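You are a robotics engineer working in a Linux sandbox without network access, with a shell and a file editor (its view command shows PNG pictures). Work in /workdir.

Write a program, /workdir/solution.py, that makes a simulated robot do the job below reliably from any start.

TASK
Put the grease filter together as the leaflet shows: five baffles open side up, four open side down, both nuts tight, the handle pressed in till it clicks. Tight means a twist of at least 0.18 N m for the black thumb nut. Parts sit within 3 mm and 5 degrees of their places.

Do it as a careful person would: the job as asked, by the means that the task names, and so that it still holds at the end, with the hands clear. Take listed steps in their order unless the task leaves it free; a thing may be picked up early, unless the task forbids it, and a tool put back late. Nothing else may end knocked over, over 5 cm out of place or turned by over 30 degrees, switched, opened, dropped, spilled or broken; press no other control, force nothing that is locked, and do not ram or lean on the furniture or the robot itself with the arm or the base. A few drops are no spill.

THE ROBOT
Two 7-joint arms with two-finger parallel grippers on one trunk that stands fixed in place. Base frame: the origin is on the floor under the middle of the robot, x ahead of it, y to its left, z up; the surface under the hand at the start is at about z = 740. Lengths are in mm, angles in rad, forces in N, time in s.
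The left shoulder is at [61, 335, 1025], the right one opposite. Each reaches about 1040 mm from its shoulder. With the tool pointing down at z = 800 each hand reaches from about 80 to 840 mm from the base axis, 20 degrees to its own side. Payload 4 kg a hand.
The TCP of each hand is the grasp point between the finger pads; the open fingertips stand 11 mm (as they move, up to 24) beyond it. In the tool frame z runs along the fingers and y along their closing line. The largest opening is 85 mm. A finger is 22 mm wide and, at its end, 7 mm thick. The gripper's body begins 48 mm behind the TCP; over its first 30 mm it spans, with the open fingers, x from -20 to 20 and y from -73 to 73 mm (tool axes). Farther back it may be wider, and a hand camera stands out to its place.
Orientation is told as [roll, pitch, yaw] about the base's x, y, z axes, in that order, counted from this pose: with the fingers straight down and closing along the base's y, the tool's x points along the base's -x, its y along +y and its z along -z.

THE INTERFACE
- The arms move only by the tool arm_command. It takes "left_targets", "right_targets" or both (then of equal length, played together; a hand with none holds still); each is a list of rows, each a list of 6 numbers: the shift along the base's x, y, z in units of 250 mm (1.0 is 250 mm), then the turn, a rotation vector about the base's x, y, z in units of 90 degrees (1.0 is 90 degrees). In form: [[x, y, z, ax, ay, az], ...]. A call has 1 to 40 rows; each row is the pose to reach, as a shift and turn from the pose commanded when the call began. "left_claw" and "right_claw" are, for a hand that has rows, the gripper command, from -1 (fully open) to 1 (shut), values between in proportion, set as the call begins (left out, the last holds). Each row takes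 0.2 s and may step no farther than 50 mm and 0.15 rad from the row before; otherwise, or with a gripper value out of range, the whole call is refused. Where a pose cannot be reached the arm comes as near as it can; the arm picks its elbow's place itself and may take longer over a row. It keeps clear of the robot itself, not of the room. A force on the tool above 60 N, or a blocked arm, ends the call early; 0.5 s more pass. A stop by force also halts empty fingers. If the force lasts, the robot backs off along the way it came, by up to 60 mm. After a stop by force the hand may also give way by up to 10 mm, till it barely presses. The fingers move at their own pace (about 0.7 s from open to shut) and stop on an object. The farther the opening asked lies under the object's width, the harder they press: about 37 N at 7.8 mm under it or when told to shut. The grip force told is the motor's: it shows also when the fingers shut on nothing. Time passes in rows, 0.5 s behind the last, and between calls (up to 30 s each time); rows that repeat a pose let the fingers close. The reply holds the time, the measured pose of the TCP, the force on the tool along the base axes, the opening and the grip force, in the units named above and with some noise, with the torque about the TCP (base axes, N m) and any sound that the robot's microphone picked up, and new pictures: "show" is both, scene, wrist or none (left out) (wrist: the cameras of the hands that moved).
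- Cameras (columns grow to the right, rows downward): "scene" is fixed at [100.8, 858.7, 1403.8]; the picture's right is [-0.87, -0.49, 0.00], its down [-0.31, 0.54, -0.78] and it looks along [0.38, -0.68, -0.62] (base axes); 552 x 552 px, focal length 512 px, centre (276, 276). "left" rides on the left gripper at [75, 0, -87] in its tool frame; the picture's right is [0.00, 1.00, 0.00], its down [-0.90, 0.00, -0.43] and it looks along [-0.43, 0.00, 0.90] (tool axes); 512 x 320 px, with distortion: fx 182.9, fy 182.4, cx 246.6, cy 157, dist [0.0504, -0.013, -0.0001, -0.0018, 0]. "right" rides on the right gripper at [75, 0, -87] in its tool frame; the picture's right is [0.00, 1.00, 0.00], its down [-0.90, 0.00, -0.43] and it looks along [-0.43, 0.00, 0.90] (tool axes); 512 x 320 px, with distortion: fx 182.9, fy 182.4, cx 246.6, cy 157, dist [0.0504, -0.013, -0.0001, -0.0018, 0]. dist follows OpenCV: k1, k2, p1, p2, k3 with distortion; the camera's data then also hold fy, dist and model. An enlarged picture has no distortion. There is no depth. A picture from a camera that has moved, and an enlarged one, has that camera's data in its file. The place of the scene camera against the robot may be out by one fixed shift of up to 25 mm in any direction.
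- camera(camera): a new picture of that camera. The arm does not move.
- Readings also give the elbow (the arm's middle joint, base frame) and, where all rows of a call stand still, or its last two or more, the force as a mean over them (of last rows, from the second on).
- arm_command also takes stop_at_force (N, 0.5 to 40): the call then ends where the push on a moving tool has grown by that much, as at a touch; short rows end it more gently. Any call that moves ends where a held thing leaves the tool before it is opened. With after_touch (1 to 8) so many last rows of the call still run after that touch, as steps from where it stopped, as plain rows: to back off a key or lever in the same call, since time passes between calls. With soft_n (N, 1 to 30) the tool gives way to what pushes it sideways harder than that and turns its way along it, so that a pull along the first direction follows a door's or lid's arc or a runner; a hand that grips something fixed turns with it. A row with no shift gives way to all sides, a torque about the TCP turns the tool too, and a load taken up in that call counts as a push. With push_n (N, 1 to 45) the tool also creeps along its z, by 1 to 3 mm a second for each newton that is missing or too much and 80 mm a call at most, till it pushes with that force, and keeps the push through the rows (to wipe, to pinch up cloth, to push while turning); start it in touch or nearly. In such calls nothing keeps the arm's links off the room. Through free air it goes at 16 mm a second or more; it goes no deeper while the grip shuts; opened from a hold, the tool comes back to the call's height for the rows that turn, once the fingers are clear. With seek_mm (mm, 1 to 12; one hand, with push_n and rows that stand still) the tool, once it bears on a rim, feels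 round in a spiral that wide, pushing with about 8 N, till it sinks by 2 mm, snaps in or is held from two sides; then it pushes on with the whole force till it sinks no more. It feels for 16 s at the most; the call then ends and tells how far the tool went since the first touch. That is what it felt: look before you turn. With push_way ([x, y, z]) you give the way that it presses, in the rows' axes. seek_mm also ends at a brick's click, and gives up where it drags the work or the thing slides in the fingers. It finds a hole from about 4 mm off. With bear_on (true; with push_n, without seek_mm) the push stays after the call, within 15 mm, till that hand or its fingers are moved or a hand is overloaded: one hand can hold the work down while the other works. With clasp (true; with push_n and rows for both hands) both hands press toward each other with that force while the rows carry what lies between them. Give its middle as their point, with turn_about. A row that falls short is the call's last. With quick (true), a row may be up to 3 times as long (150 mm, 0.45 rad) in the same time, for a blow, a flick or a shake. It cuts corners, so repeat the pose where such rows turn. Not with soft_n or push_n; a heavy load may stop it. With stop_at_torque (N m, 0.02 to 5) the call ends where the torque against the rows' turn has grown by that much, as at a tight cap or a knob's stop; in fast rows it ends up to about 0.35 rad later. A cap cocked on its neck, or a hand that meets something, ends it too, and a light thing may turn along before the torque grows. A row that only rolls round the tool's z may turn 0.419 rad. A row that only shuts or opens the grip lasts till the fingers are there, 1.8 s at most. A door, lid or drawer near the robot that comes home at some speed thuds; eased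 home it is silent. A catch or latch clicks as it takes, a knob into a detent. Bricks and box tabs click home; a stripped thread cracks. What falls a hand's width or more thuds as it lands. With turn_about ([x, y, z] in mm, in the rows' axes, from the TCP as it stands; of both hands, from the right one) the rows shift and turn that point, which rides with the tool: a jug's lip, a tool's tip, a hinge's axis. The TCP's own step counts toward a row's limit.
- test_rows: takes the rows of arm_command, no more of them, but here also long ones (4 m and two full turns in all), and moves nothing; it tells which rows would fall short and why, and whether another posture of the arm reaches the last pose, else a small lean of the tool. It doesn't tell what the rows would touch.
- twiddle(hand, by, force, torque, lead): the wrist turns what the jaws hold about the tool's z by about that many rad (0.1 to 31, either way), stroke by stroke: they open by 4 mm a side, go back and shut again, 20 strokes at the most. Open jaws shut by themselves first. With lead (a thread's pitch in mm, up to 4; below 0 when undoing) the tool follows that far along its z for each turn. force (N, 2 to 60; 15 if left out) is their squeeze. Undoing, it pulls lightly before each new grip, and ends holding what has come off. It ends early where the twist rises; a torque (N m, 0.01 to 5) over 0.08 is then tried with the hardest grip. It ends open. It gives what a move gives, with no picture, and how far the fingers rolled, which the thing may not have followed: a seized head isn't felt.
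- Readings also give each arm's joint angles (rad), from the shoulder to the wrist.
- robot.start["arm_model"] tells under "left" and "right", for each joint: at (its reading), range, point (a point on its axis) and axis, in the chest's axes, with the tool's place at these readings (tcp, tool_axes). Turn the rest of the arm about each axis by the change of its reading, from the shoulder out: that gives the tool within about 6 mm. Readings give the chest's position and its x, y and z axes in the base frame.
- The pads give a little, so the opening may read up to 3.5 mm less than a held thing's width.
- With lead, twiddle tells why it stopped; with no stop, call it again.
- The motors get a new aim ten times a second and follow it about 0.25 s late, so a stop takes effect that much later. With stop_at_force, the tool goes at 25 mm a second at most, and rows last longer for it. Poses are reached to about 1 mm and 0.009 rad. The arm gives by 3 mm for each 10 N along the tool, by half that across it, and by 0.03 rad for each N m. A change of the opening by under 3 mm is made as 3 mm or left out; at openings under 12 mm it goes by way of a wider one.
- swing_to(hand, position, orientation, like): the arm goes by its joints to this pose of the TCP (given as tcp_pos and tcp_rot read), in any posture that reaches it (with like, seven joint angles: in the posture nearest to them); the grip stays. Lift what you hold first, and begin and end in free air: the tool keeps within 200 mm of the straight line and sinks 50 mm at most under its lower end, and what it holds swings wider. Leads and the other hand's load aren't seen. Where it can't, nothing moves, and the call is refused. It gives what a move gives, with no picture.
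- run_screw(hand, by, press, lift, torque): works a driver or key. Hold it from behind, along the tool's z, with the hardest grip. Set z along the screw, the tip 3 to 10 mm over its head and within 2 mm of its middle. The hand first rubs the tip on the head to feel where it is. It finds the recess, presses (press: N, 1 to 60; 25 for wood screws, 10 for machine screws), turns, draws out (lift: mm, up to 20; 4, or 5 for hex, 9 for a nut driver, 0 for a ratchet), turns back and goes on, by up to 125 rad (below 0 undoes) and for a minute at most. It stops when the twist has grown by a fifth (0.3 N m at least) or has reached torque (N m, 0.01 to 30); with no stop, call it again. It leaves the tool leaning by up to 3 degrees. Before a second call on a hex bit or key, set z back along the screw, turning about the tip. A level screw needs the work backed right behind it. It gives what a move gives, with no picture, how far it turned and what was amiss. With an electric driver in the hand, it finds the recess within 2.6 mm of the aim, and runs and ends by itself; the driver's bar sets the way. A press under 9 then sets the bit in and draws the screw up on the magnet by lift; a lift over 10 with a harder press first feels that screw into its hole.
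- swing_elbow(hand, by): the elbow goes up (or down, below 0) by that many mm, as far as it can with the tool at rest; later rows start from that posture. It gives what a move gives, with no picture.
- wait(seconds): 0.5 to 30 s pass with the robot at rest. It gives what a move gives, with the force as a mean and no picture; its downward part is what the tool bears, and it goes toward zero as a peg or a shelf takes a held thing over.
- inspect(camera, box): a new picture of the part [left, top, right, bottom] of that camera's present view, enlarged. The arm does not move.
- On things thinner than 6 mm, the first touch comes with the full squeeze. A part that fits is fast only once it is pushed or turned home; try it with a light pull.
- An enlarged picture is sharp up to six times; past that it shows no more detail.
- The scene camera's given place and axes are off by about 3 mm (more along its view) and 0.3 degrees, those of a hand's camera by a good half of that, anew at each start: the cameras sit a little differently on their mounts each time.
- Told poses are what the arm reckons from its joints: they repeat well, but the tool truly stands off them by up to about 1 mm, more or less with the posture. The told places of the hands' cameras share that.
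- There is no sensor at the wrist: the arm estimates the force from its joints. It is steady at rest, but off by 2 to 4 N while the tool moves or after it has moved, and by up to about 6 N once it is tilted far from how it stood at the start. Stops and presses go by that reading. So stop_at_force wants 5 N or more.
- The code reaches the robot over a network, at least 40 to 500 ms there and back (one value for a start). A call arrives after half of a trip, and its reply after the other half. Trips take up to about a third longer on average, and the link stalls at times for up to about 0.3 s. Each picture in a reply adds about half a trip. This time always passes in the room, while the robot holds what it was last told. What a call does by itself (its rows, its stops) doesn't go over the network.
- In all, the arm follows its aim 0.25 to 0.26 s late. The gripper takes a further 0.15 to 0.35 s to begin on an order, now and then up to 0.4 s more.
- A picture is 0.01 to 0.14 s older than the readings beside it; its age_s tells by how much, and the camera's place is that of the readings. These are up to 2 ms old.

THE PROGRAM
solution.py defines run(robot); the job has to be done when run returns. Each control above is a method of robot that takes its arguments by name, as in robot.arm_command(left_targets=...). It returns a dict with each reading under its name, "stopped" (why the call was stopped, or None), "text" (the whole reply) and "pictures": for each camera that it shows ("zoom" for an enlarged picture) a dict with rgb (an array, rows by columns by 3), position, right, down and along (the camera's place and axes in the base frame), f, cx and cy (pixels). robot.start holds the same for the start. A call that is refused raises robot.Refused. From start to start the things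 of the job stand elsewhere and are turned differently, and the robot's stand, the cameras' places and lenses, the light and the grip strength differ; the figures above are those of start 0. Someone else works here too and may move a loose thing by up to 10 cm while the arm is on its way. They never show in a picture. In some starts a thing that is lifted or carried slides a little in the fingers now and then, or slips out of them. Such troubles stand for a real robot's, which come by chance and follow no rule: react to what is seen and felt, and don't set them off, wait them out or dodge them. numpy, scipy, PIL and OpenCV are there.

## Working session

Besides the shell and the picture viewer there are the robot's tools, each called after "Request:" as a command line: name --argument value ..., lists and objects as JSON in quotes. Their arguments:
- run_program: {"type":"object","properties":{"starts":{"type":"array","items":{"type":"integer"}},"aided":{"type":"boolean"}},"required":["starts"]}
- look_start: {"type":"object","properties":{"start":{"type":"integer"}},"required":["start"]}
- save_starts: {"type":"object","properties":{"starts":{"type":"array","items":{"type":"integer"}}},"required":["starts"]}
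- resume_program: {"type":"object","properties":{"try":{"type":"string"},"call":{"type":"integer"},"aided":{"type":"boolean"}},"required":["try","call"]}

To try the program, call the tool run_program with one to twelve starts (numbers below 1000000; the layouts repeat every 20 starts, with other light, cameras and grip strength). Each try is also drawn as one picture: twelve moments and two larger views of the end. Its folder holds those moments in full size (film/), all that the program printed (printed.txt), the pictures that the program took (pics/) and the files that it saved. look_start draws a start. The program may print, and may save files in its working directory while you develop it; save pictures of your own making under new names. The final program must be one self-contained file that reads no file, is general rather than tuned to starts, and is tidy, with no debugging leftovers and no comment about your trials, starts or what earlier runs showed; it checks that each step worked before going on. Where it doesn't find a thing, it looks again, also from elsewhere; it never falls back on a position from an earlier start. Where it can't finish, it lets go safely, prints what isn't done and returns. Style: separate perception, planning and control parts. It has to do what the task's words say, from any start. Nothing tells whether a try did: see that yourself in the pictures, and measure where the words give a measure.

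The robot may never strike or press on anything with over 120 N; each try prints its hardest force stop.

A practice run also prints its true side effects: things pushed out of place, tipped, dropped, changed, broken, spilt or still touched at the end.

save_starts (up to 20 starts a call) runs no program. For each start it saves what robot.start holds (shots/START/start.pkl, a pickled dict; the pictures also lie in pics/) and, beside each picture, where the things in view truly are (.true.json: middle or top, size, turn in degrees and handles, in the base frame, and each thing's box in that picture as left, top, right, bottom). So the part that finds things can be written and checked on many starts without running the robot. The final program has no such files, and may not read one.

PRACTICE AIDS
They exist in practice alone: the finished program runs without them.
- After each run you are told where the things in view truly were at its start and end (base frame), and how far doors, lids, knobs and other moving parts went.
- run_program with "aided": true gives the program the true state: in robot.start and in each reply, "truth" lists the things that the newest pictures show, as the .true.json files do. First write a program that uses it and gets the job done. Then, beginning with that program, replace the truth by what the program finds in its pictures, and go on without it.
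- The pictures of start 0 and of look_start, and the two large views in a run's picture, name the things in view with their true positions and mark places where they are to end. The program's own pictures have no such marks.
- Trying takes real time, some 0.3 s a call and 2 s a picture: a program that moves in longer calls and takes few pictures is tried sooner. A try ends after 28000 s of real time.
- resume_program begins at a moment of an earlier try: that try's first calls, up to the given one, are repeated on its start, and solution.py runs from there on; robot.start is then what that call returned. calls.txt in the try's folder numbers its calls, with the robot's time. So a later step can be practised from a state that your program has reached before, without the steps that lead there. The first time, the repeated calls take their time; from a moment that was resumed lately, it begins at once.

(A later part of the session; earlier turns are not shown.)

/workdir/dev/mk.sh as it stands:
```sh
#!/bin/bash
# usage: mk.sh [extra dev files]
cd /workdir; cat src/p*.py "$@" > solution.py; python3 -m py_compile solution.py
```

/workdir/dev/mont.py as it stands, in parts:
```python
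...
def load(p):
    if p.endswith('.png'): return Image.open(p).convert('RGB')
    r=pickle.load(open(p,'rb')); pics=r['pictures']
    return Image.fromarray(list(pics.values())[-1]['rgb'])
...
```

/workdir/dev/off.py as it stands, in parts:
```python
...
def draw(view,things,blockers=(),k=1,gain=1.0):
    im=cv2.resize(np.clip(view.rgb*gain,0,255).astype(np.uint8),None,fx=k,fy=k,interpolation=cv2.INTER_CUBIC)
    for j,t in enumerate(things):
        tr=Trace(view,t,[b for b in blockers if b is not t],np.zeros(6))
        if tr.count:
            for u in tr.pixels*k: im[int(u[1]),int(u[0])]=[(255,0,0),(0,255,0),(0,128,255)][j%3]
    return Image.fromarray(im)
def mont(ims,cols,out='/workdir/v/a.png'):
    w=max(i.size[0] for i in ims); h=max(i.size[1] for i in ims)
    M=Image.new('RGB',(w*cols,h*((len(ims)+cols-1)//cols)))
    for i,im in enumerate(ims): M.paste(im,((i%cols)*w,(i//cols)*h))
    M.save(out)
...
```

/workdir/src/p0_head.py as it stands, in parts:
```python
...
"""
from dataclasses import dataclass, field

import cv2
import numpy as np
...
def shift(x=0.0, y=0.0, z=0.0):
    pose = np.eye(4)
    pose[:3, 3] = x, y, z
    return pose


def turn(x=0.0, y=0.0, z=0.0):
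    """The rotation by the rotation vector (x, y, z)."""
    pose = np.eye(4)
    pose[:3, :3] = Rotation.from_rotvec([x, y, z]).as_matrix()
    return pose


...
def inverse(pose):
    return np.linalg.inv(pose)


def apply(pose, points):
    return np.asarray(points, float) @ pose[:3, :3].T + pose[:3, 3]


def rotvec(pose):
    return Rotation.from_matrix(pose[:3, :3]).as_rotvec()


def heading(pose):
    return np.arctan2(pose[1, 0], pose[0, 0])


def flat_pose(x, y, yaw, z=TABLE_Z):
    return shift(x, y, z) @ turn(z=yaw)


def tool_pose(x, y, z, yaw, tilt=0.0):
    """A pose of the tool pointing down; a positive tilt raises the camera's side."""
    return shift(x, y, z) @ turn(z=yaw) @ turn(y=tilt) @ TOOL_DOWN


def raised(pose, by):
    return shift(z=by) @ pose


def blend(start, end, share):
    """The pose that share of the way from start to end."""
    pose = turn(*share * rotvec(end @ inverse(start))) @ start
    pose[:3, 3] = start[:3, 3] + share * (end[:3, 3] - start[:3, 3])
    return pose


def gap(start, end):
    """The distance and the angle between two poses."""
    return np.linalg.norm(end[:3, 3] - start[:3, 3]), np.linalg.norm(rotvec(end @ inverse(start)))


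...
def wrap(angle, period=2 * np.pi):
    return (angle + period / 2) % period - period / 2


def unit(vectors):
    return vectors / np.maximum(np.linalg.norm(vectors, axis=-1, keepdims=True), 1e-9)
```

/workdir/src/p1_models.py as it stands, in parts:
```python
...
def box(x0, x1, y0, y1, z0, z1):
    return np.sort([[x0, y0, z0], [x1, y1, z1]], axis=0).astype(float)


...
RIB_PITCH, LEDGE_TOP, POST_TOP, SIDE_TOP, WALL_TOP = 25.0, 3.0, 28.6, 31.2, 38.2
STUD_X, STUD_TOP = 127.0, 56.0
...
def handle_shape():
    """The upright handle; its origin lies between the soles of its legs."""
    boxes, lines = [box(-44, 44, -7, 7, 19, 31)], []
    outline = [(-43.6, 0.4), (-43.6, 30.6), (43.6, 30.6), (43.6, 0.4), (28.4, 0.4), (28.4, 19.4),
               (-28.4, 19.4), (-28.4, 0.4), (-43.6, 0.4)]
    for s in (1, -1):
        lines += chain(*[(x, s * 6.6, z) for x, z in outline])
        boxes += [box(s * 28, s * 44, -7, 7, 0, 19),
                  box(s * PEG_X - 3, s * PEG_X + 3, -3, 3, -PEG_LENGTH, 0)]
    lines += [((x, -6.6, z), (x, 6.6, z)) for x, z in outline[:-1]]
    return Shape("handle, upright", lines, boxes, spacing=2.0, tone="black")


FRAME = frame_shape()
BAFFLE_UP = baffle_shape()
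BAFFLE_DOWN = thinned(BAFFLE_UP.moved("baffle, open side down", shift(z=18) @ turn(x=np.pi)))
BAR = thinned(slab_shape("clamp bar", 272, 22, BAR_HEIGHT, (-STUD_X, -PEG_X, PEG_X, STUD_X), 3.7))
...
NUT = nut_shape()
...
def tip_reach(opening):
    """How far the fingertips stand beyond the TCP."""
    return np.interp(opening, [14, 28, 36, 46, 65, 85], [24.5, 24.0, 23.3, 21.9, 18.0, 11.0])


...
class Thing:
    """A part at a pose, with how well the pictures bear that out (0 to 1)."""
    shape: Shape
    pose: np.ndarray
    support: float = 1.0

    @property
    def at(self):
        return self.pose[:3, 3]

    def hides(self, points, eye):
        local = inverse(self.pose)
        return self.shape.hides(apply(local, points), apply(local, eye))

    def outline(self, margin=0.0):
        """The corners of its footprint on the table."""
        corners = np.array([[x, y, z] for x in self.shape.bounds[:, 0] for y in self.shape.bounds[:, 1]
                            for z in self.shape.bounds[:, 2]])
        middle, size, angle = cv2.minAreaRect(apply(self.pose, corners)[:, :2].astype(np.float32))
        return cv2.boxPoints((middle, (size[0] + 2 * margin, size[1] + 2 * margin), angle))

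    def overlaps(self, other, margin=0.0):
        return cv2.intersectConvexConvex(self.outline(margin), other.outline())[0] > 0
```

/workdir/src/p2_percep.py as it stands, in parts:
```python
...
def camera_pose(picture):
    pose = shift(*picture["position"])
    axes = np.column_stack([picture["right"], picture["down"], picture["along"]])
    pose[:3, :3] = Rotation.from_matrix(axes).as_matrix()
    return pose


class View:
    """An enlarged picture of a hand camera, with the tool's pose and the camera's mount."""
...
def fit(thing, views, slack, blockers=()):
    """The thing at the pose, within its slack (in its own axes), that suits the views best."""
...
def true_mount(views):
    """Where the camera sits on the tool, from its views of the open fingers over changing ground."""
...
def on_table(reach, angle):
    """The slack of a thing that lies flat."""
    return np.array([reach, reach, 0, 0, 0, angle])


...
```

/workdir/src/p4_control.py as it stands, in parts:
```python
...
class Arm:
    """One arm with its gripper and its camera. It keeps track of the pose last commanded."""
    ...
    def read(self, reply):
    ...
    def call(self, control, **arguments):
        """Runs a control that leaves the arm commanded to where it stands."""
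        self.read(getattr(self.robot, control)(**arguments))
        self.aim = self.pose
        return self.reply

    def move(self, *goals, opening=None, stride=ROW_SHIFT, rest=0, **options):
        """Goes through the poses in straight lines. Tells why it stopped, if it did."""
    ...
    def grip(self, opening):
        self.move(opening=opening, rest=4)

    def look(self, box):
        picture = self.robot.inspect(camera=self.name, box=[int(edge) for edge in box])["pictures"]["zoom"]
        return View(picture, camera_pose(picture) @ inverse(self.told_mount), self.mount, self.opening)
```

View /workdir/runs/006_start8/film.png

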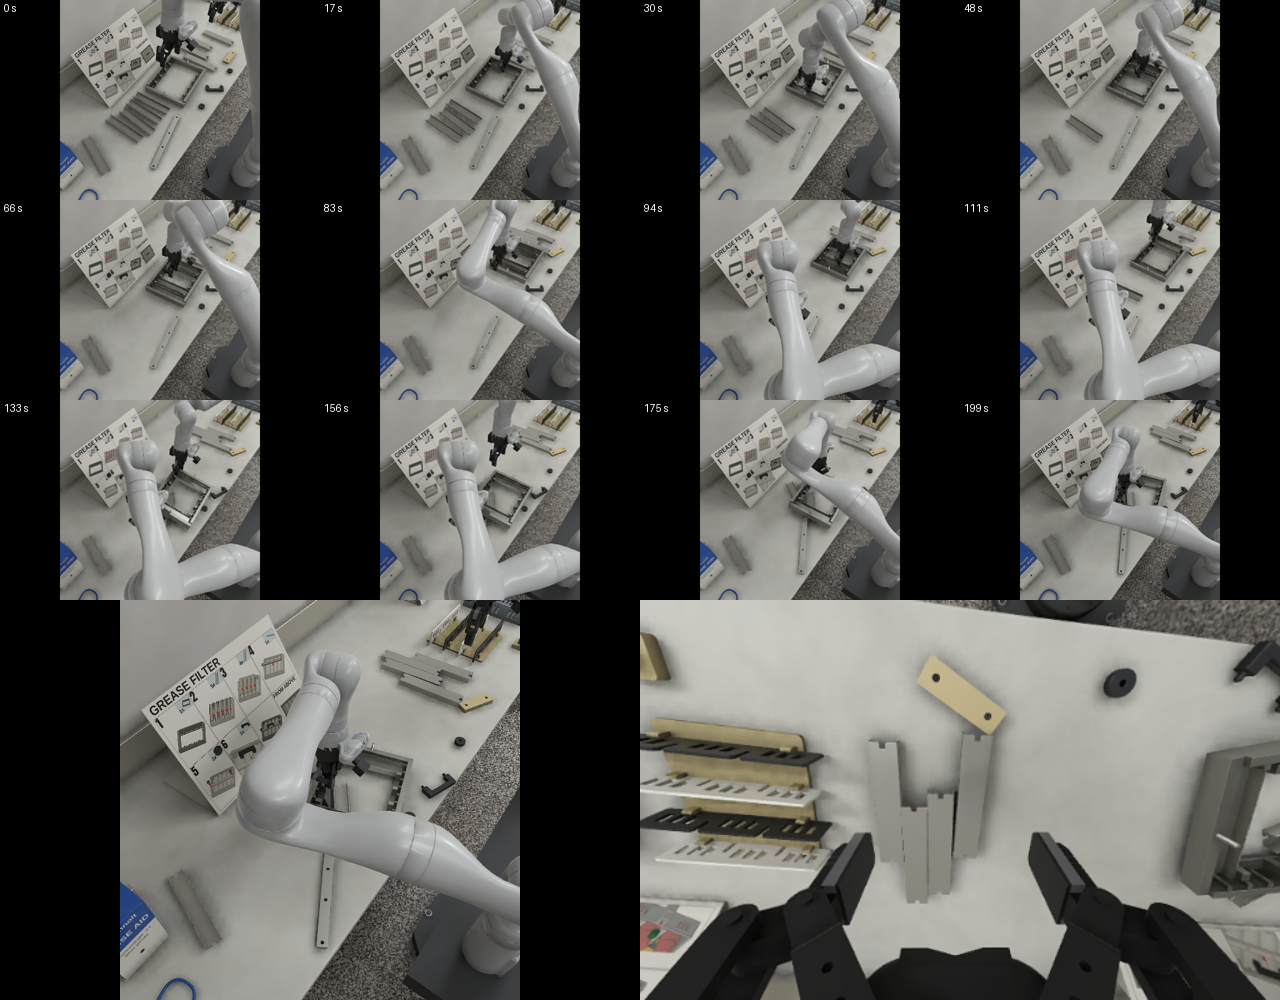

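```bash
cd /workdir; cat > src/p3_plan.py <<'E'
# ======================================================================================
# Planning
# ======================================================================================

UPPER_ARM, FOREARM, WRIST_TO_TCP = 420.8, 314.4, 309.5
NEAREST, FARTHEST = 270.0, 716.0        # the wrist's distance from the shoulder
SPIN_MARGIN = 0.3                       # kept from the ends of the last joint


def shoulder(side):
    return np.array([61.0, side * 335.0, 1025.0])


def to_wrist(side, tool):
    return apply(tool, [0, 0, -WRIST_TO_TCP]) - shoulder(side)


def spin(side, tool):
    """The turn of the last joint (0 to 2 pi) with the elbow on top."""
    span = to_wrist(side, tool)
    length = np.linalg.norm(span)
    way = span / length
    cosine = np.clip((FOREARM ** 2 + length ** 2 - UPPER_ARM ** 2) / (2 * FOREARM * length), -1, 1)
    forearm = cosine * way - np.sqrt(1 - cosine ** 2) * unit(np.array([0, 0, 1.0]) - way[2] * way)
    x, y = np.cross(forearm, tool[:3, 2]) @ tool[:3, :2]
    return side * np.arctan2(-x, y) % (2 * np.pi)


def within_reach(side, tool):
    return (NEAREST < np.linalg.norm(to_wrist(side, tool)) < FARTHEST
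            and abs(spin(side, tool) - np.pi) < np.pi - SPIN_MARGIN)


def wound_yaw(side, tool):
    """The tool's yaw, counted so that going from one to another keeps off the last joint's ends."""
    span = to_wrist(side, tool)
    near = np.arctan2(span[1], span[0]) + side * spin(side, tool)
    return near + wrap(np.arctan2(-tool[0, 1], tool[1, 1]) - near)


def glide(side, start, end):
    """Poses on the straight line from start to end, turning the way the wrist allows."""
    first, last = wound_yaw(side, start), wound_yaw(side, end)
    unturned = [pose.copy() for pose in (start, end)]
    for pose, yaw in zip(unturned, (first, last)):
        pose[:3, :3] = turn(z=-yaw)[:3, :3] @ pose[:3, :3]
    distance, lean = gap(*unturned)
    count = int(max(1, np.ceil(distance / 44), np.ceil(np.hypot(last - first, lean) / 0.135)))
    poses = [blend(*unturned, (k + 1) / count) for k in range(count)]
    for k, pose in enumerate(poses):
        pose[:3, :3] = turn(z=first + (last - first) * (k + 1) / count)[:3, :3] @ pose[:3, :3]
    return poses


def placed_at(pose, x=None, y=None, z=None):
    """The pose with some of its coordinates replaced."""
    pose = pose.copy()
    pose[:3, 3] = [old if new is None else new for old, new in zip(pose[:3, 3], (x, y, z))]
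    return pose


def route(side, start, end, height, middle):
    """Poses from start to end at that height; the tool turns only in the open in front of `middle`."""
    def in_the_open(pose):
        pulled = placed_at(pose, x=min(pose[0, 3], middle[0]), z=height)
        return [placed_at(pose, z=height), pulled,
                placed_at(pulled, y=np.clip(pose[1, 3], middle[1] - 280, middle[1] + 280))]

    distance, angle = gap(start, end)
    if distance < 130 and abs(wound_yaw(side, start) - wound_yaw(side, end)) < 0.3 and angle < 0.4:
        stops = [start, placed_at(start, z=height), placed_at(end, z=height), end]
    else:
        stops = [start, *in_the_open(start), *in_the_open(end)[::-1], end]
    return [pose for a, b in zip(stops, stops[1:]) if max(gap(a, b)) > 1e-6 for pose in glide(side, a, b)]


@dataclass
class Grasp:
    """The tool's pose in a part's axes, and the openings before, during and after the hold."""
    tool: np.ndarray
    approach: float
    width: float
    release: float
    cost: float = 0.0


def grasp_at(x, y, tip_height, yaw, tilt, approach, width, release, cost=0.0):
    tool = tool_pose(x, y, tip_height + 11 * abs(np.sin(tilt)), yaw, tilt) @ shift(z=-tip_reach(width))
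    return Grasp(tool, approach, width, release, cost)

E
python3 - <<'E'
p='/workdir/src/p4_control.py'; s=open(p).read()
s=s[:s.index('    def look(self, box)')]+'''    def look(self, box):
        picture = self.robot.inspect(camera=self.name, box=[int(edge) for edge in box])["pictures"]["zoom"]
        return View(picture, camera_pose(picture) @ inverse(self.told_mount), self.mount, self.opening)

    def look_at(self, points, margin=10):
        """An enlarged view that holds those points, as far as the camera sees them."""
        lens = self.robot.start["pictures"][self.name]
        local = apply(inverse(self.pose @ self.mount), points)
        pixels = lens["f"] * local[:, :2] / np.maximum(local[:, 2:], 1.0) + (lens["cx"], lens["cy"])
        low, high = (np.clip(edge, 0, (512, 275)) for edge in (pixels.min(0) - margin, pixels.max(0) + margin))
        half = np.array([256, 160]) * np.clip(((high - low) / (512, 320)).max(), 0.2, 1)
        middle = np.clip((low + high) / 2, half, (512, 320) - half)
        return self.look(np.rint([*middle - half, *middle + half]))

'''
open(p,'w').write(s)
p='/workdir/src/p1_models.py'; s=open(p).read()
s=s.replace('''    def outline(self, margin=0.0):
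        """The corners of its footprint on the table."""
        corners = np.array([[x, y, z] for x in self.shape.bounds[:, 0] for y in self.shape.bounds[:, 1]
                            for z in self.shape.bounds[:, 2]])
        middle, size, angle = cv2.minAreaRect(apply(self.pose, corners)[:, :2].astype(np.float32))
''','''    @property
    def corners(self):
        return apply(self.pose, list(product(*self.shape.bounds.T)))

    def outline(self, margin=0.0):
        """The corners of its footprint on the table."""
        middle, size, angle = cv2.minAreaRect(self.corners[:, :2].astype(np.float32))
''')
s=s.replace('''        boxes += [box(s * 28, s * 44, -7, 7, 0, 19),''','''        boxes += [box(s * 28.4, s * 43.6, -6.6, 6.6, 0.4, 20),''').replace("boxes, lines = [box(-44, 44, -7, 7, 19, 31)], []","boxes, lines = [box(-43.6, 43.6, -6.6, 6.6, 19.4, 30.6)], []")
open(p,'w').write(s)
p='/workdir/src/p0_head.py'; s=open(p).read()
s=s.replace("from dataclasses import dataclass, field\n","from dataclasses import dataclass, field\nfrom itertools import product\n")
open(p,'w').write(s)
E
cat > dev/rec.py <<'E'

# ---- dev recording
import pickle, os
np.set_printoptions(precision=2,suppress=True,linewidth=200)
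_look=Arm.look; _N=[0]
def _rlook(self,box):
    v=_look(self,box); _N[0]+=1; v.n=_N[0]
    pickle.dump(dict(picture=v.picture,tool=v.tool,mount=v.mount,opening=self.opening,name=self.name),open('v%03d.pkl'%v.n,'wb'))
    return v
Arm.look=_rlook
def note(v,*things):
    pickle.dump([(t.shape.name,t.pose,t.support) for t in things],open('v%03d.things'%v.n,'wb'))
def d6(T): return np.r_[T[:3,3],np.degrees(rotvec(T))]
E
cat >> dev/off.py <<'E'
SHAPES={v.name:v for v in list(globals().values()) if isinstance(v,Shape)}
def rv(run,n):
    d=pickle.load(open(f'/workdir/runs/{run}/v{n:03d}.pkl','rb')); v=View(d['picture'],d['tool'],d['mount'],d['opening']); v.opening=d['opening']; v.name=d['name']
    try: v.things=[Thing(SHAPES[a],b,c) for a,b,c in pickle.load(open(f'/workdir/runs/{run}/v{n:03d}.things','rb'))]
    except FileNotFoundError: v.things=[]
    return v
def d6(T): return np.r_[T[:3,3],np.degrees(rotvec(T))]
E
cat > dev/sh.py <<'E'
# sh.py run cols scale n n n ...   (negative n: no overlay)
exec(open('/workdir/dev/off.py').read())
ims=[]
for n in map(int,sys.argv[4:]):
    v=rv(sys.argv[1],abs(n)); T=v.things if n>0 else []
    im=draw(v,T,T,k=float(sys.argv[3]),gain=190/np.percentile(v.grey,90)); ImageDraw.Draw(im).text((3,3),str(abs(n)),fill=(255,255,0)); ims.append(im)
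mont(ims,int(sys.argv[2]))
E
cat > dev/x_mech.py <<'E'
def setup(robot):
    arms={n:Arm(robot,n) for n in ('right','left')}
    for a in arms.values():
        s=a.side; x,y,z=400,s*420,1100; yaw=s*np.pi/2
        a.move(placed_at(a.pose,z=max(1100,a.pose[2,3])))
        a.call('swing_to',hand=a.name,position=[x,y,z],orientation=[0,0,yaw],like=[-s*0.25,0.1,0,1.6,0,1.5,1.8])
    for a in arms.values():
        s=a.side; V=[]
        for y in (60,300,540):
            a.move(tool_pose(600,s*y,1060,s*np.pi/2)); V.append(a.look([136,150,356,287]))
        a.mount=true_mount(V); print(a.name,a.mount[:3,3])
        a.move(tool_pose(400,s*540,1060,s*np.pi/2))
    return arms
def st(a,n): print('  ',n,a.pose[:3,3],'F',a.force,'w',a.opening,'spin %.2f/%.2f'%(spin(a.side,a.pose),np.pi-a.joints[6]),(a.reply['stopped'] or '')[:70],[(k,v) for k,v in a.reply.items() if 'sound' in k or 'heard' in k])
def park(a,mid): a.move(*route(a.side,a.aim,tool_pose(400,a.side*540,1060,a.side*np.pi/2),950,mid))
def pick(a,t,g,mid):
    a.move(*route(a.side,a.aim,raised(t.pose@g.tool,75),880,mid),opening=85)
    v=a.look_at(t.corners); t=fit(t,[v],on_table(4,0.04*(t.shape.period>0))); note(v,t); print(v.n,'pick',t.shape.name,t.at,np.degrees(heading(t.pose)).round(1),round(t.support,2))
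    T=t.pose@g.tool
    a.move(raised(T,40),opening=g.approach,rest=2); a.move(T,stop_at_force=8); st(a,'down'); a.grip(0); a.move(raised(a.aim,75),rest=2); st(a,'lift')
def hover(a,shape,g,frame,seat,placed,h,mid):
    hold=inverse(g.tool); T=frame.pose@seat@g.tool
    a.move(*route(a.side,a.aim,raised(T,h),T[2,3]-seat[2,3]+max(70,h+seat[2,3]),mid),rest=1)
    v=a.look([36,0,456,262]); held=Thing(shape,v.tool@hold)
    P=[Thing(s,frame.pose@p) for s,p in placed]
    f=fit(frame,[v],[2.5,2.5,1.5,0,0,0.012],[held]+P); hd=fit(held,[v],[2,0.8,1.5,0.01,0.015,0.008]); note(v,f,hd)
    print(v.n,'frame',f.at,np.degrees(heading(f.pose)).round(2),round(f.support,2),'hold',d6(inverse(held.pose)@hd.pose),round(hd.support,2))
    return f,f.pose@seat@inverse(hd.pose)@v.tool
def after(a,shape,frame,seat,placed):
    a.move(raised(a.aim,90)); a.grip(85)
    v=a.look([36,0,456,262]); P=[Thing(s,frame.pose@p) for s,p in placed]; t=Thing(shape,frame.pose@seat)
    f=fit(frame,[v],[2.5,2.5,1.5,0,0,0.012],[t]+P); t=fit(Thing(shape,f.pose@seat),[v],[2,2,1.5,0,0,0.02],[f]+P); note(v,f,t)
    print(v.n,'after frame',f.at,round(f.support,2),'part',d6(inverse(f.pose@seat)@t.pose),round(t.support,2))
    placed.append((shape,seat)); return f
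def run(robot):
    arms=setup(robot); L,R=arms['left'],arms['right']; r=np.radians
    frame=Thing(FRAME,flat_pose(545.9,77.6,r(96.1))); mid=frame.at; placed=[]
    for (x,y,yaw),slot,off in zip(((566,270,4),(565,330,0),(558,389,-3),(580,454,1),(592,614,-18)),(-100,100,-50,50,0),(17.4,-17.4,0,0,0)):
        g=grasp_at(0,off,3.6 if off else 3,np.pi*(y>500),0,*((14,2.4,10) if off else (46,36,43.5)))
        pick(L,Thing(BAFFLE_UP,flat_pose(x,y,r(yaw))),g,mid)
        seat=shift(slot,0,3)@turn(z=-np.pi/2)
        frame,T=hover(L,BAFFLE_UP,g,frame,seat,placed,42,mid)
        L.move(raised(T,42)); L.move(raised(T,-0.5),stop_at_force=8); st(L,'in %s'%(L.pose[:3,3]-T[:3,3])); L.grip(g.release)
        frame=after(L,BAFFLE_UP,frame,seat,placed)
    park(L,mid)
    for (x,y,yaw),slot in zip(((514,-109,1),(595,-163,0),(617,-245,1),(534,-361,0)),(75,25,-25,-75)):
        g=grasp_at(0,0,6,0,0,46,36,43.5)
        pick(R,Thing(BAFFLE_DOWN,flat_pose(x,y,r(yaw))),g,mid)
        seat=shift(slot,0,11.8)@turn(z=-np.pi/2)
        frame,T=hover(R,BAFFLE_DOWN,g,frame,seat,placed,33,mid)
        R.move(raised(T,33)); R.move(raised(T,-0.5),stop_at_force=8); st(R,'in %s'%(R.pose[:3,3]-T[:3,3])); R.grip(g.release)
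        frame=after(R,BAFFLE_DOWN,frame,seat,placed)
    park(R,mid)
    g=grasp_at(0,0,2.5,0,0,34,22,32)
    pick(L,Thing(BAR,flat_pose(392,389,r(102))),g,mid)
    seat=shift(z=SIDE_TOP)
    frame,T=hover(L,BAR,g,frame,seat,placed,31,mid)
    L.move(raised(T,31),rest=1); print(d6(inverse(raised(T,31))@L.pose)); L.move(raised(T,-0.5),stop_at_force=8); st(L,'in %s'%d6(inverse(T)@L.pose))
    if L.pose[2,3]-T[2,3]>5: return
    L.grip(g.release); frame=after(L,BAR,frame,seat,placed)
E
dev/mk.sh dev/rec.py dev/x_mech.py
```

```text
(no output)
```

Request:
run_program --starts '[8]'

```text
start 8: the program ran to its end; ended at 325 s after 166 calls; force stops 1, the hardest at 71 N; side effects: none; picture: runs/011_start8/film.png
truly, at the start (base frame, mm): filter frame middle [546.0, 78.0, 768.0], turned -84.0 degrees; steel baffle middle [566.0, 270.0, 749.0], turned -86.0 degrees; steel baffle middle [565.0, 330.0, 749.0], turned -90.0 degrees; steel baffle middle [558.0, 389.0, 749.0], turned -93.0 degrees; steel baffle middle [580.0, 454.0, 749.0], turned -89.0 degrees; steel baffle middle [592.0, 614.0, 749.0], turned 72.0 degrees; steel baffle middle [514.0, -109.0, 749.0], turned -89.0 degrees; steel baffle middle [595.0, -163.0, 749.0], turned -90.0 degrees; steel baffle middle [617.0, -245.0, 749.0], turned -89.0 degrees; steel baffle middle [534.0, -361.0, 749.0], turned -90.0 degrees; clamp bar middle [392.0, 389.0, 746.0], turned -78.0 degrees; black thumb nut middle [357.0, 142.0, 747.0], turned -143.0 degrees; black thumb nut middle [351.0, -151.0, 747.0], turned -164.0 degrees; black filter handle middle [362.0, 2.0, 747.0], turned -145.0 degrees; handle block middle [400.0, -250.0, 747.0], turned -90.0 degrees; leaflet middle [814.0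, 203.0, 873.0], turned -88.0 degrees
truly, at the end (base frame, mm): filter frame middle [546.0, 76.0, 768.0], turned -84.0 degrees; steel baffle middle [557.0, -24.0, 752.0], turned -84.0 degrees; steel baffle middle [535.0, 176.0, 752.0], turned -84.0 degrees; steel baffle middle [551.0, 26.0, 752.0], turned -84.0 degrees; steel baffle middle [541.0, 125.0, 752.0], turned -84.0 degrees; steel baffle middle [592.0, 614.0, 749.0], turned 72.0 degrees; steel baffle middle [537.0, 151.0, 761.0], turned -84.0 degrees; steel baffle middle [544.0, 101.0, 761.0], turned -84.0 degrees; steel baffle middle [548.0, 52.0, 761.0], turned -84.0 degrees; steel baffle middle [555.0, 2.0, 761.0], turned -84.0 degrees; clamp bar middle [547.0, 76.0, 777.0], turned -84.0 degrees; black thumb nut middle [357.0, 142.0, 747.0], turned -143.0 degrees; black thumb nut middle [351.0, -151.0, 747.0], turned -164.0 degrees; black filter handle middle [362.0, 2.0, 747.0], turned -145.0 degrees; leaflet middle [814.0, 203.0, 873.0], turned -88.0 degrees; long black divider middle [472.0, -600.0, 768.0], turned -90.0 degrees
 0.    0.   -0.72] 0.31
22 pick baffle, open side down [ 514.36 -109.76  740.  ] 1.4 0.92
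   down [ 514.6 -109.9  769.3] F [-0.6  0.7  0.7] w 46.0 spin 0.43/0.73  []
   lift [ 514.7 -109.9  844.4] F [-1.2  0.7 -0.2] w 36.1 spin 0.43/0.70  []
23 frame [546.62  74.73 738.97] 95.83 0.86 hold [-0.41  0.13 -0.61  0.1  -0.13  0.04] 0.92
   in [-0.48  0.09  0.83] [539.  149.4 781.5] F [-0.5  0.   2.5] w 36.1 spin 0.70/0.84  []
24 after frame [546.98  74.98 738.83] 0.87 part [-0.38 -0.03  1.67  0.    0.   -0.22] 0.97
25 pick baffle, open side down [ 595.36 -163.61  740.  ] 0.3 0.92
   down [ 595.  -163.1  769.3] F [-0.7  0.5  1.5] w 46.4 spin 0.31/0.58  []
   lift [ 595.3 -163.2  844. ] F [-0.2  0.4 -0.9] w 36.1 spin 0.31/0.53  []
26 frame [546.88  74.87 738.63] 95.86 0.85 hold [-0.01  0.13  0.29 -0.04 -0.32  0.08] 0.92
   in [0.79 0.49 2.35] [545.3 100.1 781.8] F [-2.4  0.3  7.5] w 36.1 spin 0.63/0.81  []
27 after frame [546.93  75.21 738.75] 0.86 part [ 0.83  0.07  1.6   0.    0.   -0.01] 0.97
28 pick baffle, open side down [ 616.68 -245.57  740.  ] 0.7 0.92
   down [ 616.2 -245.9  768.9] F [ 0.4 -2.   0.3] w 46.4 spin 0.15/0.40  []
   lift [ 616.3 -245.6  844.2] F [-0.8  1.1 -1. ] w 36.1 spin 0.15/0.37  []
29 frame [546.65  75.46 738.68] 95.94 0.84 hold [ 0.47  0.04  0.28 -0.45 -0.4  -0.02] 0.91
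   in [0.4  0.09 2.  ] [549.4  50.4 781.5] F [0.4 1.5 2.1] w 36.1 spin 0.55/0.77  []
30 after frame [546.9   75.5  738.38] 0.84 part [ 0.11 -0.04  1.96  0.    0.   -0.04] 0.96
31 pick baffle, open side down [ 534.61 -360.99  740.  ] 0.1 0.94
   down [ 534.6 -361.   769.1] F [-0.1  1.2  0. ] w 46.4 spin 6.22/5.36  []
   lift [ 534.5 -361.3  844.2] F [-1.3  0.8 -1. ] w 36.1 spin 6.22/5.44  []
32 frame [547.12  76.31 739.99] 95.88 0.75 hold [-0.19  0.21 -0.05  0.03 -0.2   0.02] 0.92
   in [0.59 0.06 0.36] [555.7   1.6 781.5] F [-0.3  1.2  3.4] w 36.1 spin 0.50/0.76  []
33 after frame [546.96  76.05 738.75] 0.85 part [ 0.79  0.32  1.57  0.    0.   -0.14] 0.97
34 pick clamp bar [393.41 388.67 740.  ] 102.2 0.88
   down [393.3 388.4 766.4] F [0.8 1.3 0.3] w 34.3 spin 1.63/1.51  []
   lift [393.5 388.4 841.4] F [ 0.4  0.1 -1.8] w 22.0 spin 1.62/1.52  []
35 frame [547.49  75.91 739.77] 96.28 0.64 hold [ 0.98 -0.13  1.57 -0.1   0.12  0.07] 0.84
[-0.73 -0.07  0.41 -0.19  0.12  0.13]
   in [ 0.71 -0.41 -1.5  -0.01  0.23  0.01] [548.   74.2 797.6] F [ 0.5 -0.4  4.6] w 22.0 spin 2.17/2.10  []
36 after frame [547.49  75.34 739.91] 0.79 part [-1.22 -0.14  1.21  0.    0.   -0.01] 0.94
```

```bash
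cd /workdir; head -32 runs/011_start8/printed.txt | cut -c1-200; python3 dev/sh.py 011_start8 3 1 19 20 21 23 24 32 34 35 36
```

```text
right [ 78.29  -2.03 -89.62]
left [ 75.57   0.13 -90.74]
7 pick baffle, open side up [567.19 271.21 740.  ] 4.8 0.72
   down [565.6 288.1 768.4] F [ 0.9 -1.5 -0.3] w 14.3 spin 0.18/0.55  []
   lift [565.5 288.3 843.2] F [ 0.9 -0.8 -1.7] w 2.4 spin 0.18/0.50  []
8 frame [547.01  77.96 740.18] 96.14 0.73 hold [ 0.19  0.96 -2.02  0.03 -0.19  0.36] 0.72
   in [ 0.04  0.01 -0.79] [556.   -5.1 772.5] F [ 0.8  0.4 -1.5] w 2.4 spin 0.70/0.97  []
9 after frame [547.18  77.86 740.  ] 0.78 part [ 0.56  0.44  0.4   0.    0.   -0.23] 0.8
10 pick baffle, open side up [566.17 330.91 740.  ] 0.5 0.72
   down [566.4 313.6 767.9] F [ 0.7 -1.1  0.8] w 14.1 spin 0.06/0.43  []
   lift [566.2 313.6 843.3] F [ 0.2  1.3 -0.8] w 2.4 spin 0.05/0.39  []
11 frame [547.74  77.89 738.71] 96.2 0.85 hold [-0.3  -0.78  0.19 -0.   -0.01  0.23] 0.75
   in [-0.18  0.09  1.48] [538.8 160.9 771.1] F [2.7 0.2 5.2] w 2.4 spin 0.45/0.80  []
12 after frame [548.16  77.75 738.47] 0.81 part [-0.88  0.73  2.04  0.    0.    0.09] 0.7
13 pick baffle, open side up [559.49 389.97 740.  ] -3.0 0.57
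   down [559.7 390.1 766.2] F [0.4 0.6 0.4] w 46.4 spin 6.11/5.36  []
   lift [559.5 390.  841.5] F [ 2.5 -0.3 -1.4] w 36.1 spin 6.13/5.45  []
14 frame [546.93  77.57 738.84] 96.09 0.74 hold [-0.84  0.39 -1.32 -0.47 -0.36  0.2 ] 0.77
   in [-0.2  -0.04 -0.05] [553.1  27.3 769.4] F [0.3 0.4 0.5] w 36.1 spin 0.67/0.99  []
15 after frame [547.79  76.37 739.07] 0.78 part [ 0.1  -0.48  1.46  0.    0.   -0.45] 0.7
16 pick baffle, open side up [581.66 454.95 740.  ] 1.1 0.52
   down [581.6 454.9 765.8] F [ 0.2 -1.8 -1.1] w 46.0 spin 6.07/5.41  []
   lift [581.3 455.3 841.3] F [ 1.4  0.6 -0.8] w 36.1 spin 6.08/5.48  []
17 frame [547.63  76.37 738.88] 96.13 0.79 hold [-0.43  0.2  -1.07 -0.07 -0.06 -0.14] 0.76
   in [ 0.12 -0.2  -0.45] [542.9 125.7 768.8] F [0.5 0.  0.7] w 36.1 spin 0.52/0.96  []
18 after frame [547.9   77.09 738.62] 0.81 part [-0.75  0.14  2.39  0.    0.    0.15] 0.65
19 pick baffle, open side up [594.48 613.25 740.  ] -18.1 0.68
   down [598.7 619.3 869.2] F [ 0.2 -0.9 -0.2] w 85.1 spin 2.44/2.36 stopped in row 1 (left hand): the force on the tool changed by as much []
   lift [598.1 619.8 944.6] F [ 0.4 -0.3  0.5] w 0.0 spin 2.42/2.36  []
20 frame [548.17  74.89 739.  ] 96.16 0.86 hold [-0.5   1.37  0.67 -0.44 -0.24  0.32] 0.52
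   in [-0.54  0.01 -0.62] [548.4  73.4 767. ] F [ 1.6 -0.7 -0.8] w 0.0 spin 3.73/3.57  []
21 after frame [548.27  73.37 738.92] 0.79 part [ 1.23  2.82 -0.78  0.    0.   -0.72] 0.31
```

View /workdir/v/a.png

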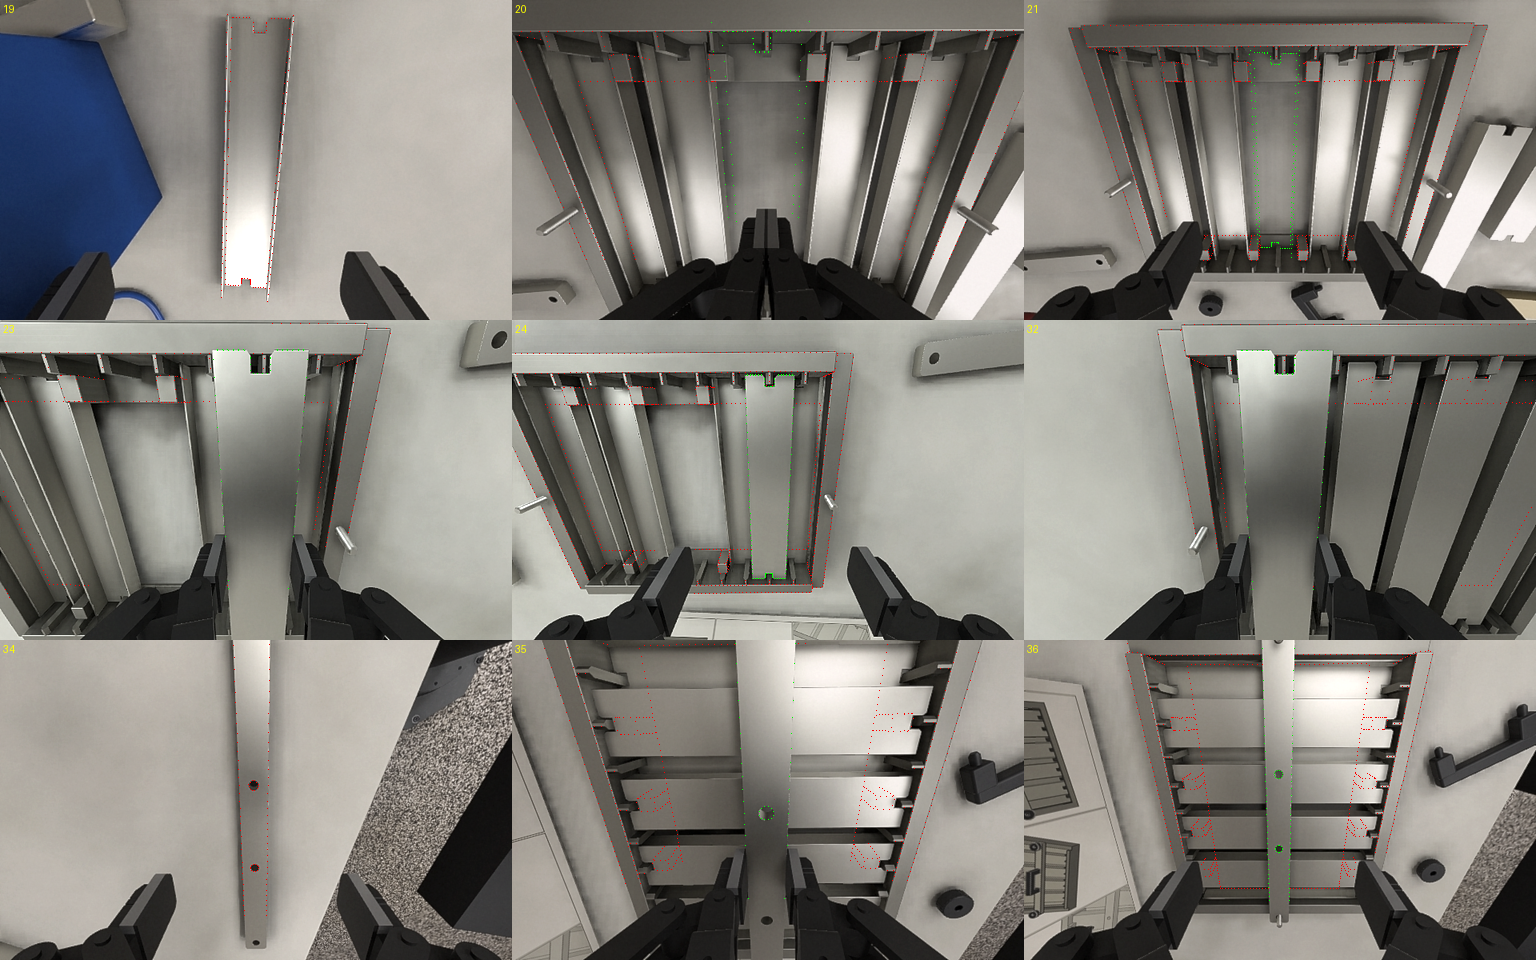

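View /workdir/runs/011_start8/film.png

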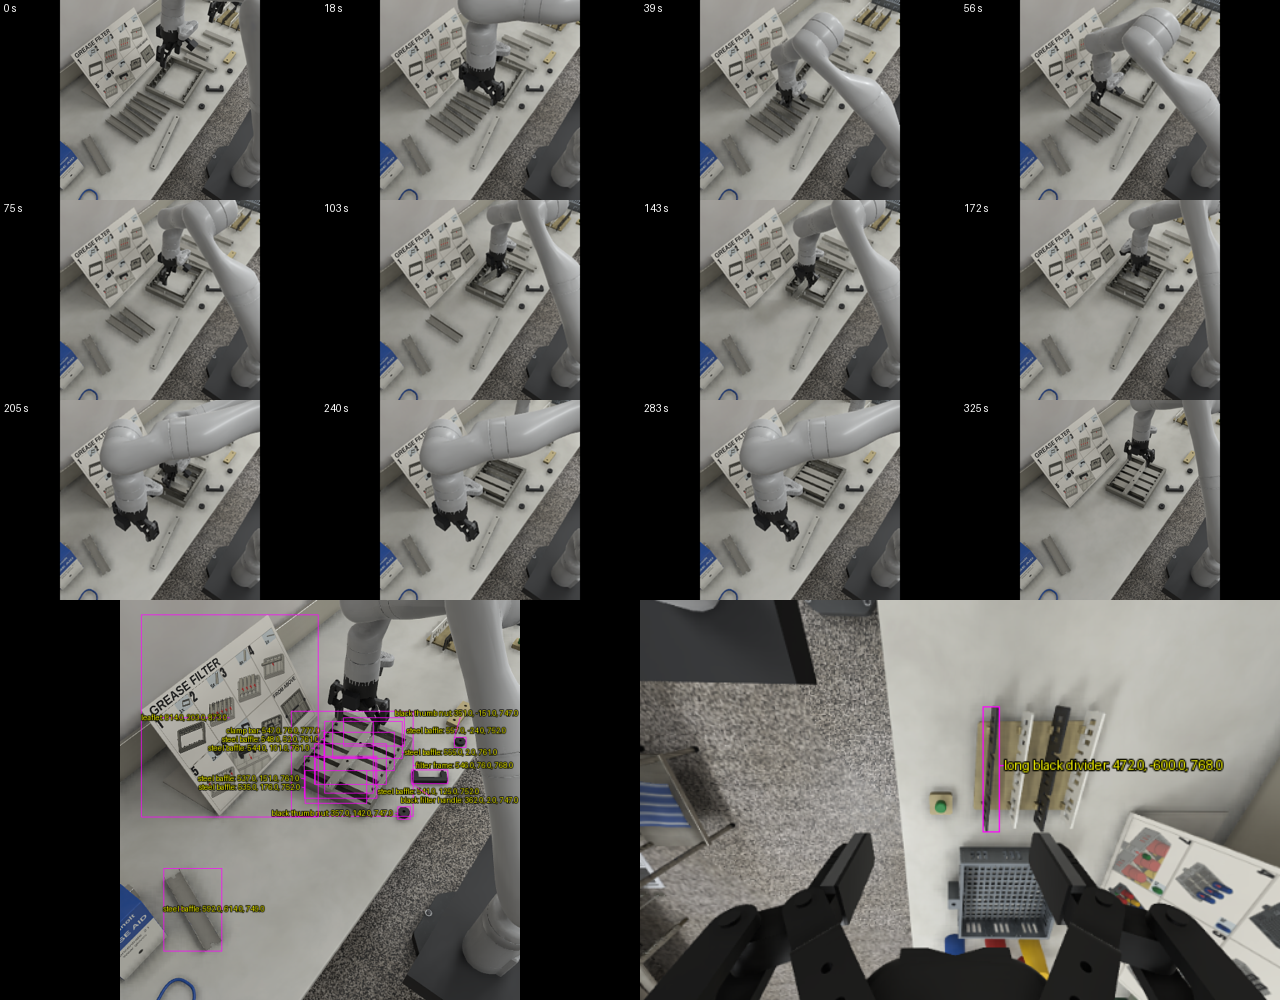

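```bash
cd /workdir; tail -3 runs/011_start8/calls.txt; sed '/^def run/,$d' dev/x_mech.py > dev/x_common.py; cat >> dev/x_common.py <<'E'
def resume(robot,mounts):
    st=dict(robot.camera(camera='left')); pics=dict(st['pictures']); pics.update(robot.camera(camera='right')['pictures'])
    base=dict(robot.wait(seconds=0.5)); base['pictures']=pics
    class P:
        start=base
        def __getattr__(s,k): return getattr(robot,k)
    arms={n:Arm(P(),n) for n in mounts}
    for n,a in arms.items(): a.mount=placed_at(a.mount,*mounts[n])
    return arms
def ex(a): print('   >>',[l for l in a.reply['text'].split('\n') if not l.startswith(('left_','right_','clock','chest'))])
E
cat > dev/x_nut.py <<'E'
def run(robot):
    arms=resume(robot,{'right':[78.29,-2.03,-89.62],'left':[75.57,0.13,-90.74]}); L,R=arms['left'],arms['right']; r=np.radians
    frame=Thing(FRAME,flat_pose(547.3,75.6,r(96.1))); mid=frame.at
    g=grasp_at(0,0,3,0,0,42,28,38)
    pick(L,Thing(NUT,flat_pose(357,142,r(45))),g,mid)
    seat=shift(127,0,STUD_TOP)@turn(z=r(-60))
    T=frame.pose@seat@g.tool
    L.move(*route(1,L.aim,raised(T,8),850,mid),rest=1)
    bar=Thing(BAR,frame.pose@shift(z=SIDE_TOP))
    v=L.look([36,0,456,262]); held=Thing(NUT,v.tool@inverse(g.tool)); f=fit(frame,[v],[2.5,2.5,0,0,0,0.012],[held,bar]); note(v,f,held,bar); print(f.at,f.support)
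    v=L.look([187,135,307,210]); note(v,f,held,bar)
    T=f.pose@seat@g.tool
    L.move(raised(T,5)); L.move(raised(T,-10),stop_at_force=5); st(L,'touch %s'%d6(inverse(T)@L.pose))
    v=L.look([187,135,307,210])
    for by in (3,6.3,31,31,31):
        L.call('twiddle',hand='left',by=by,lead=1.0,torque=0.25); st(L,'tw %s'%d6(inverse(T)@L.pose)); ex(L); print(L.reply['clock'])
        v=L.look([187,135,307,210])
        if L.reply['stopped']: break
E
dev/mk.sh dev/rec.py dev/x_common.py dev/x_nut.py
```

```text
164 322.6 s arm_command
165 325.0 s arm_command
166 325.1 s inspect
```

Request:
resume_program --try "runs/011_start8" --call 165

```text
start 8: the program ran to its end; ended at 550 s after 25 calls; force stops 1, the hardest at 71 N; side effects: none; picture: runs/012_start8/film.png
truly, at the start (base frame, mm): filter frame middle [546.0, 78.0, 768.0], turned -84.0 degrees; steel baffle middle [566.0, 270.0, 749.0], turned -86.0 degrees; steel baffle middle [565.0, 330.0, 749.0], turned -90.0 degrees; steel baffle middle [558.0, 389.0, 749.0], turned -93.0 degrees; steel baffle middle [580.0, 454.0, 749.0], turned -89.0 degrees; steel baffle middle [592.0, 614.0, 749.0], turned 72.0 degrees; steel baffle middle [514.0, -109.0, 749.0], turned -89.0 degrees; steel baffle middle [595.0, -163.0, 749.0], turned -90.0 degrees; steel baffle middle [617.0, -245.0, 749.0], turned -89.0 degrees; steel baffle middle [534.0, -361.0, 749.0], turned -90.0 degrees; clamp bar middle [392.0, 389.0, 746.0], turned -78.0 degrees; black thumb nut middle [357.0, 142.0, 747.0], turned -143.0 degrees; black thumb nut middle [351.0, -151.0, 747.0], turned -164.0 degrees; black filter handle middle [362.0, 2.0, 747.0], turned -145.0 degrees; handle block middle [400.0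, -250.0, 747.0], turned -90.0 degrees; leaflet middle [814.0, 203.0, 873.0], turned -88.0 degrees
truly, at the end (base frame, mm): filter frame middle [547.0, 77.0, 768.0], turned -84.0 degrees; steel baffle middle [557.0, -24.0, 752.0], turned -84.0 degrees; steel baffle middle [536.0, 177.0, 752.0], turned -84.0 degrees; steel baffle middle [552.0, 26.0, 752.0], turned -84.0 degrees; steel baffle middle [541.0, 126.0, 752.0], turned -84.0 degrees; steel baffle middle [592.0, 614.0, 749.0], turned 72.0 degrees; steel baffle middle [538.0, 152.0, 761.0], turned -84.0 degrees; steel baffle middle [544.0, 101.0, 761.0], turned -84.0 degrees; steel baffle middle [548.0, 52.0, 761.0], turned -84.0 degrees; steel baffle middle [555.0, 3.0, 761.0], turned -84.0 degrees; clamp bar middle [547.0, 76.0, 777.0], turned -84.0 degrees; black thumb nut middle [534.0, 203.0, 790.0], turned 122.0 degrees; black filter handle middle [362.0, 2.0, 747.0], turned -145.0 degrees; leaflet middle [814.0, 203.0, 873.0], turned -88.0 degrees; long black divider middle [472.0, -600.0, 768.0], turned -90.0 degrees; short white divider middle [524.0, -600.0, 768.0], turned 90.0 degrees
1 pick nut [359.23 141.52 740.  ] 45.0 0.43
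   down [359.1 141.  766.8] F [ 0.5 -1.   0.3] w 42.5 spin 1.36/1.52  []
   lift [359.  141.  842.7] F [ 0.6 -0.4 -1. ] w 27.5 spin 1.36/1.46  []
[549.84  76.01 740.  ] 0.43473063928618716
   touch [-0.05  0.1   0.6  -0.12 -0.23 -0.21] [535.4 202.3 822.4] F [-0.7 -1.3  1. ] w 27.5 spin 0.92/1.04 stopped in row 1 (left hand): the force on the tool changed by as much []
   tw [ 0.9   1.67 -0.2  -0.16 -0.08 52.11] [533.7 203.  823.2] F [-0.7 -1.3  0.4] w 41.1 spin 0.01/0.46  []
   >> ['stops so far: 1, the hardest at 71 N', 'fingers rolled: 3.002', 'strokes: 2']
359.5
   tw [ 0.32  1.62  1.2  -0.16 -0.21 53.14] [534.2 203.3 821.8] F [-0.5 -0.4  0. ] w 41.1 spin 6.27/0.55  []
   >> ['stops so far: 1, the hardest at 71 N', 'fingers rolled: 6.301', 'strokes: 3']
391.8
   tw [-0.29  1.42  3.6   0.53 -0.3  73.42] [534.8 203.5 819.4] F [1.2 0.6 1. ] w 41.1 spin 5.90/0.28  []
   >> ['stops so far: 1, the hardest at 71 N', 'fingers rolled: 12.915', 'strokes: 5']
451.4
   tw [ 0.14  1.86  6.4   0.3   0.53 73.53] [534.2 203.6 816.6] F [ 2.2 -0.7  0.7] w 41.1 spin 5.90/0.28  []
   >> ['stops so far: 1, the hardest at 71 N', 'fingers rolled: 12.566', 'strokes: 5']
511.1
   tw [  -0.24    1.7     6.8    -0.56    0.47 -100.82] [534.6 203.7 816.2] F [ 1.8 -1.4  0.4] w 41.1 spin 2.65/2.77 the twist at the wrist rose to the torque asked for []
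   >> ['stops so far: 1, the hardest at 71 N', 'fingers rolled: 3.822', 'strokes: 4', 'stopped: the twist at the wrist rose to the torque asked for']
549.9
```

```bash
cd /workdir; python3 dev/sh.py 012_start8 3 1 1 2 3 -4 -5 -6 -7 -8 -9; grep -n "" runs/012_start8/calls.txt | tail -14
```

```text
177:177 340.1 s inspect
178:178 341.0 s arm_command
179:179 342.2 s arm_command
180:180 342.4 s inspect
181:181 359.5 s twiddle
182:182 359.6 s inspect
183:183 391.8 s twiddle
184:184 391.9 s inspect
185:185 451.4 s twiddle
186:186 451.5 s inspect
187:187 511.1 s twiddle
188:188 511.2 s inspect
189:189 549.9 s twiddle
190:190 550.0 s inspect
```

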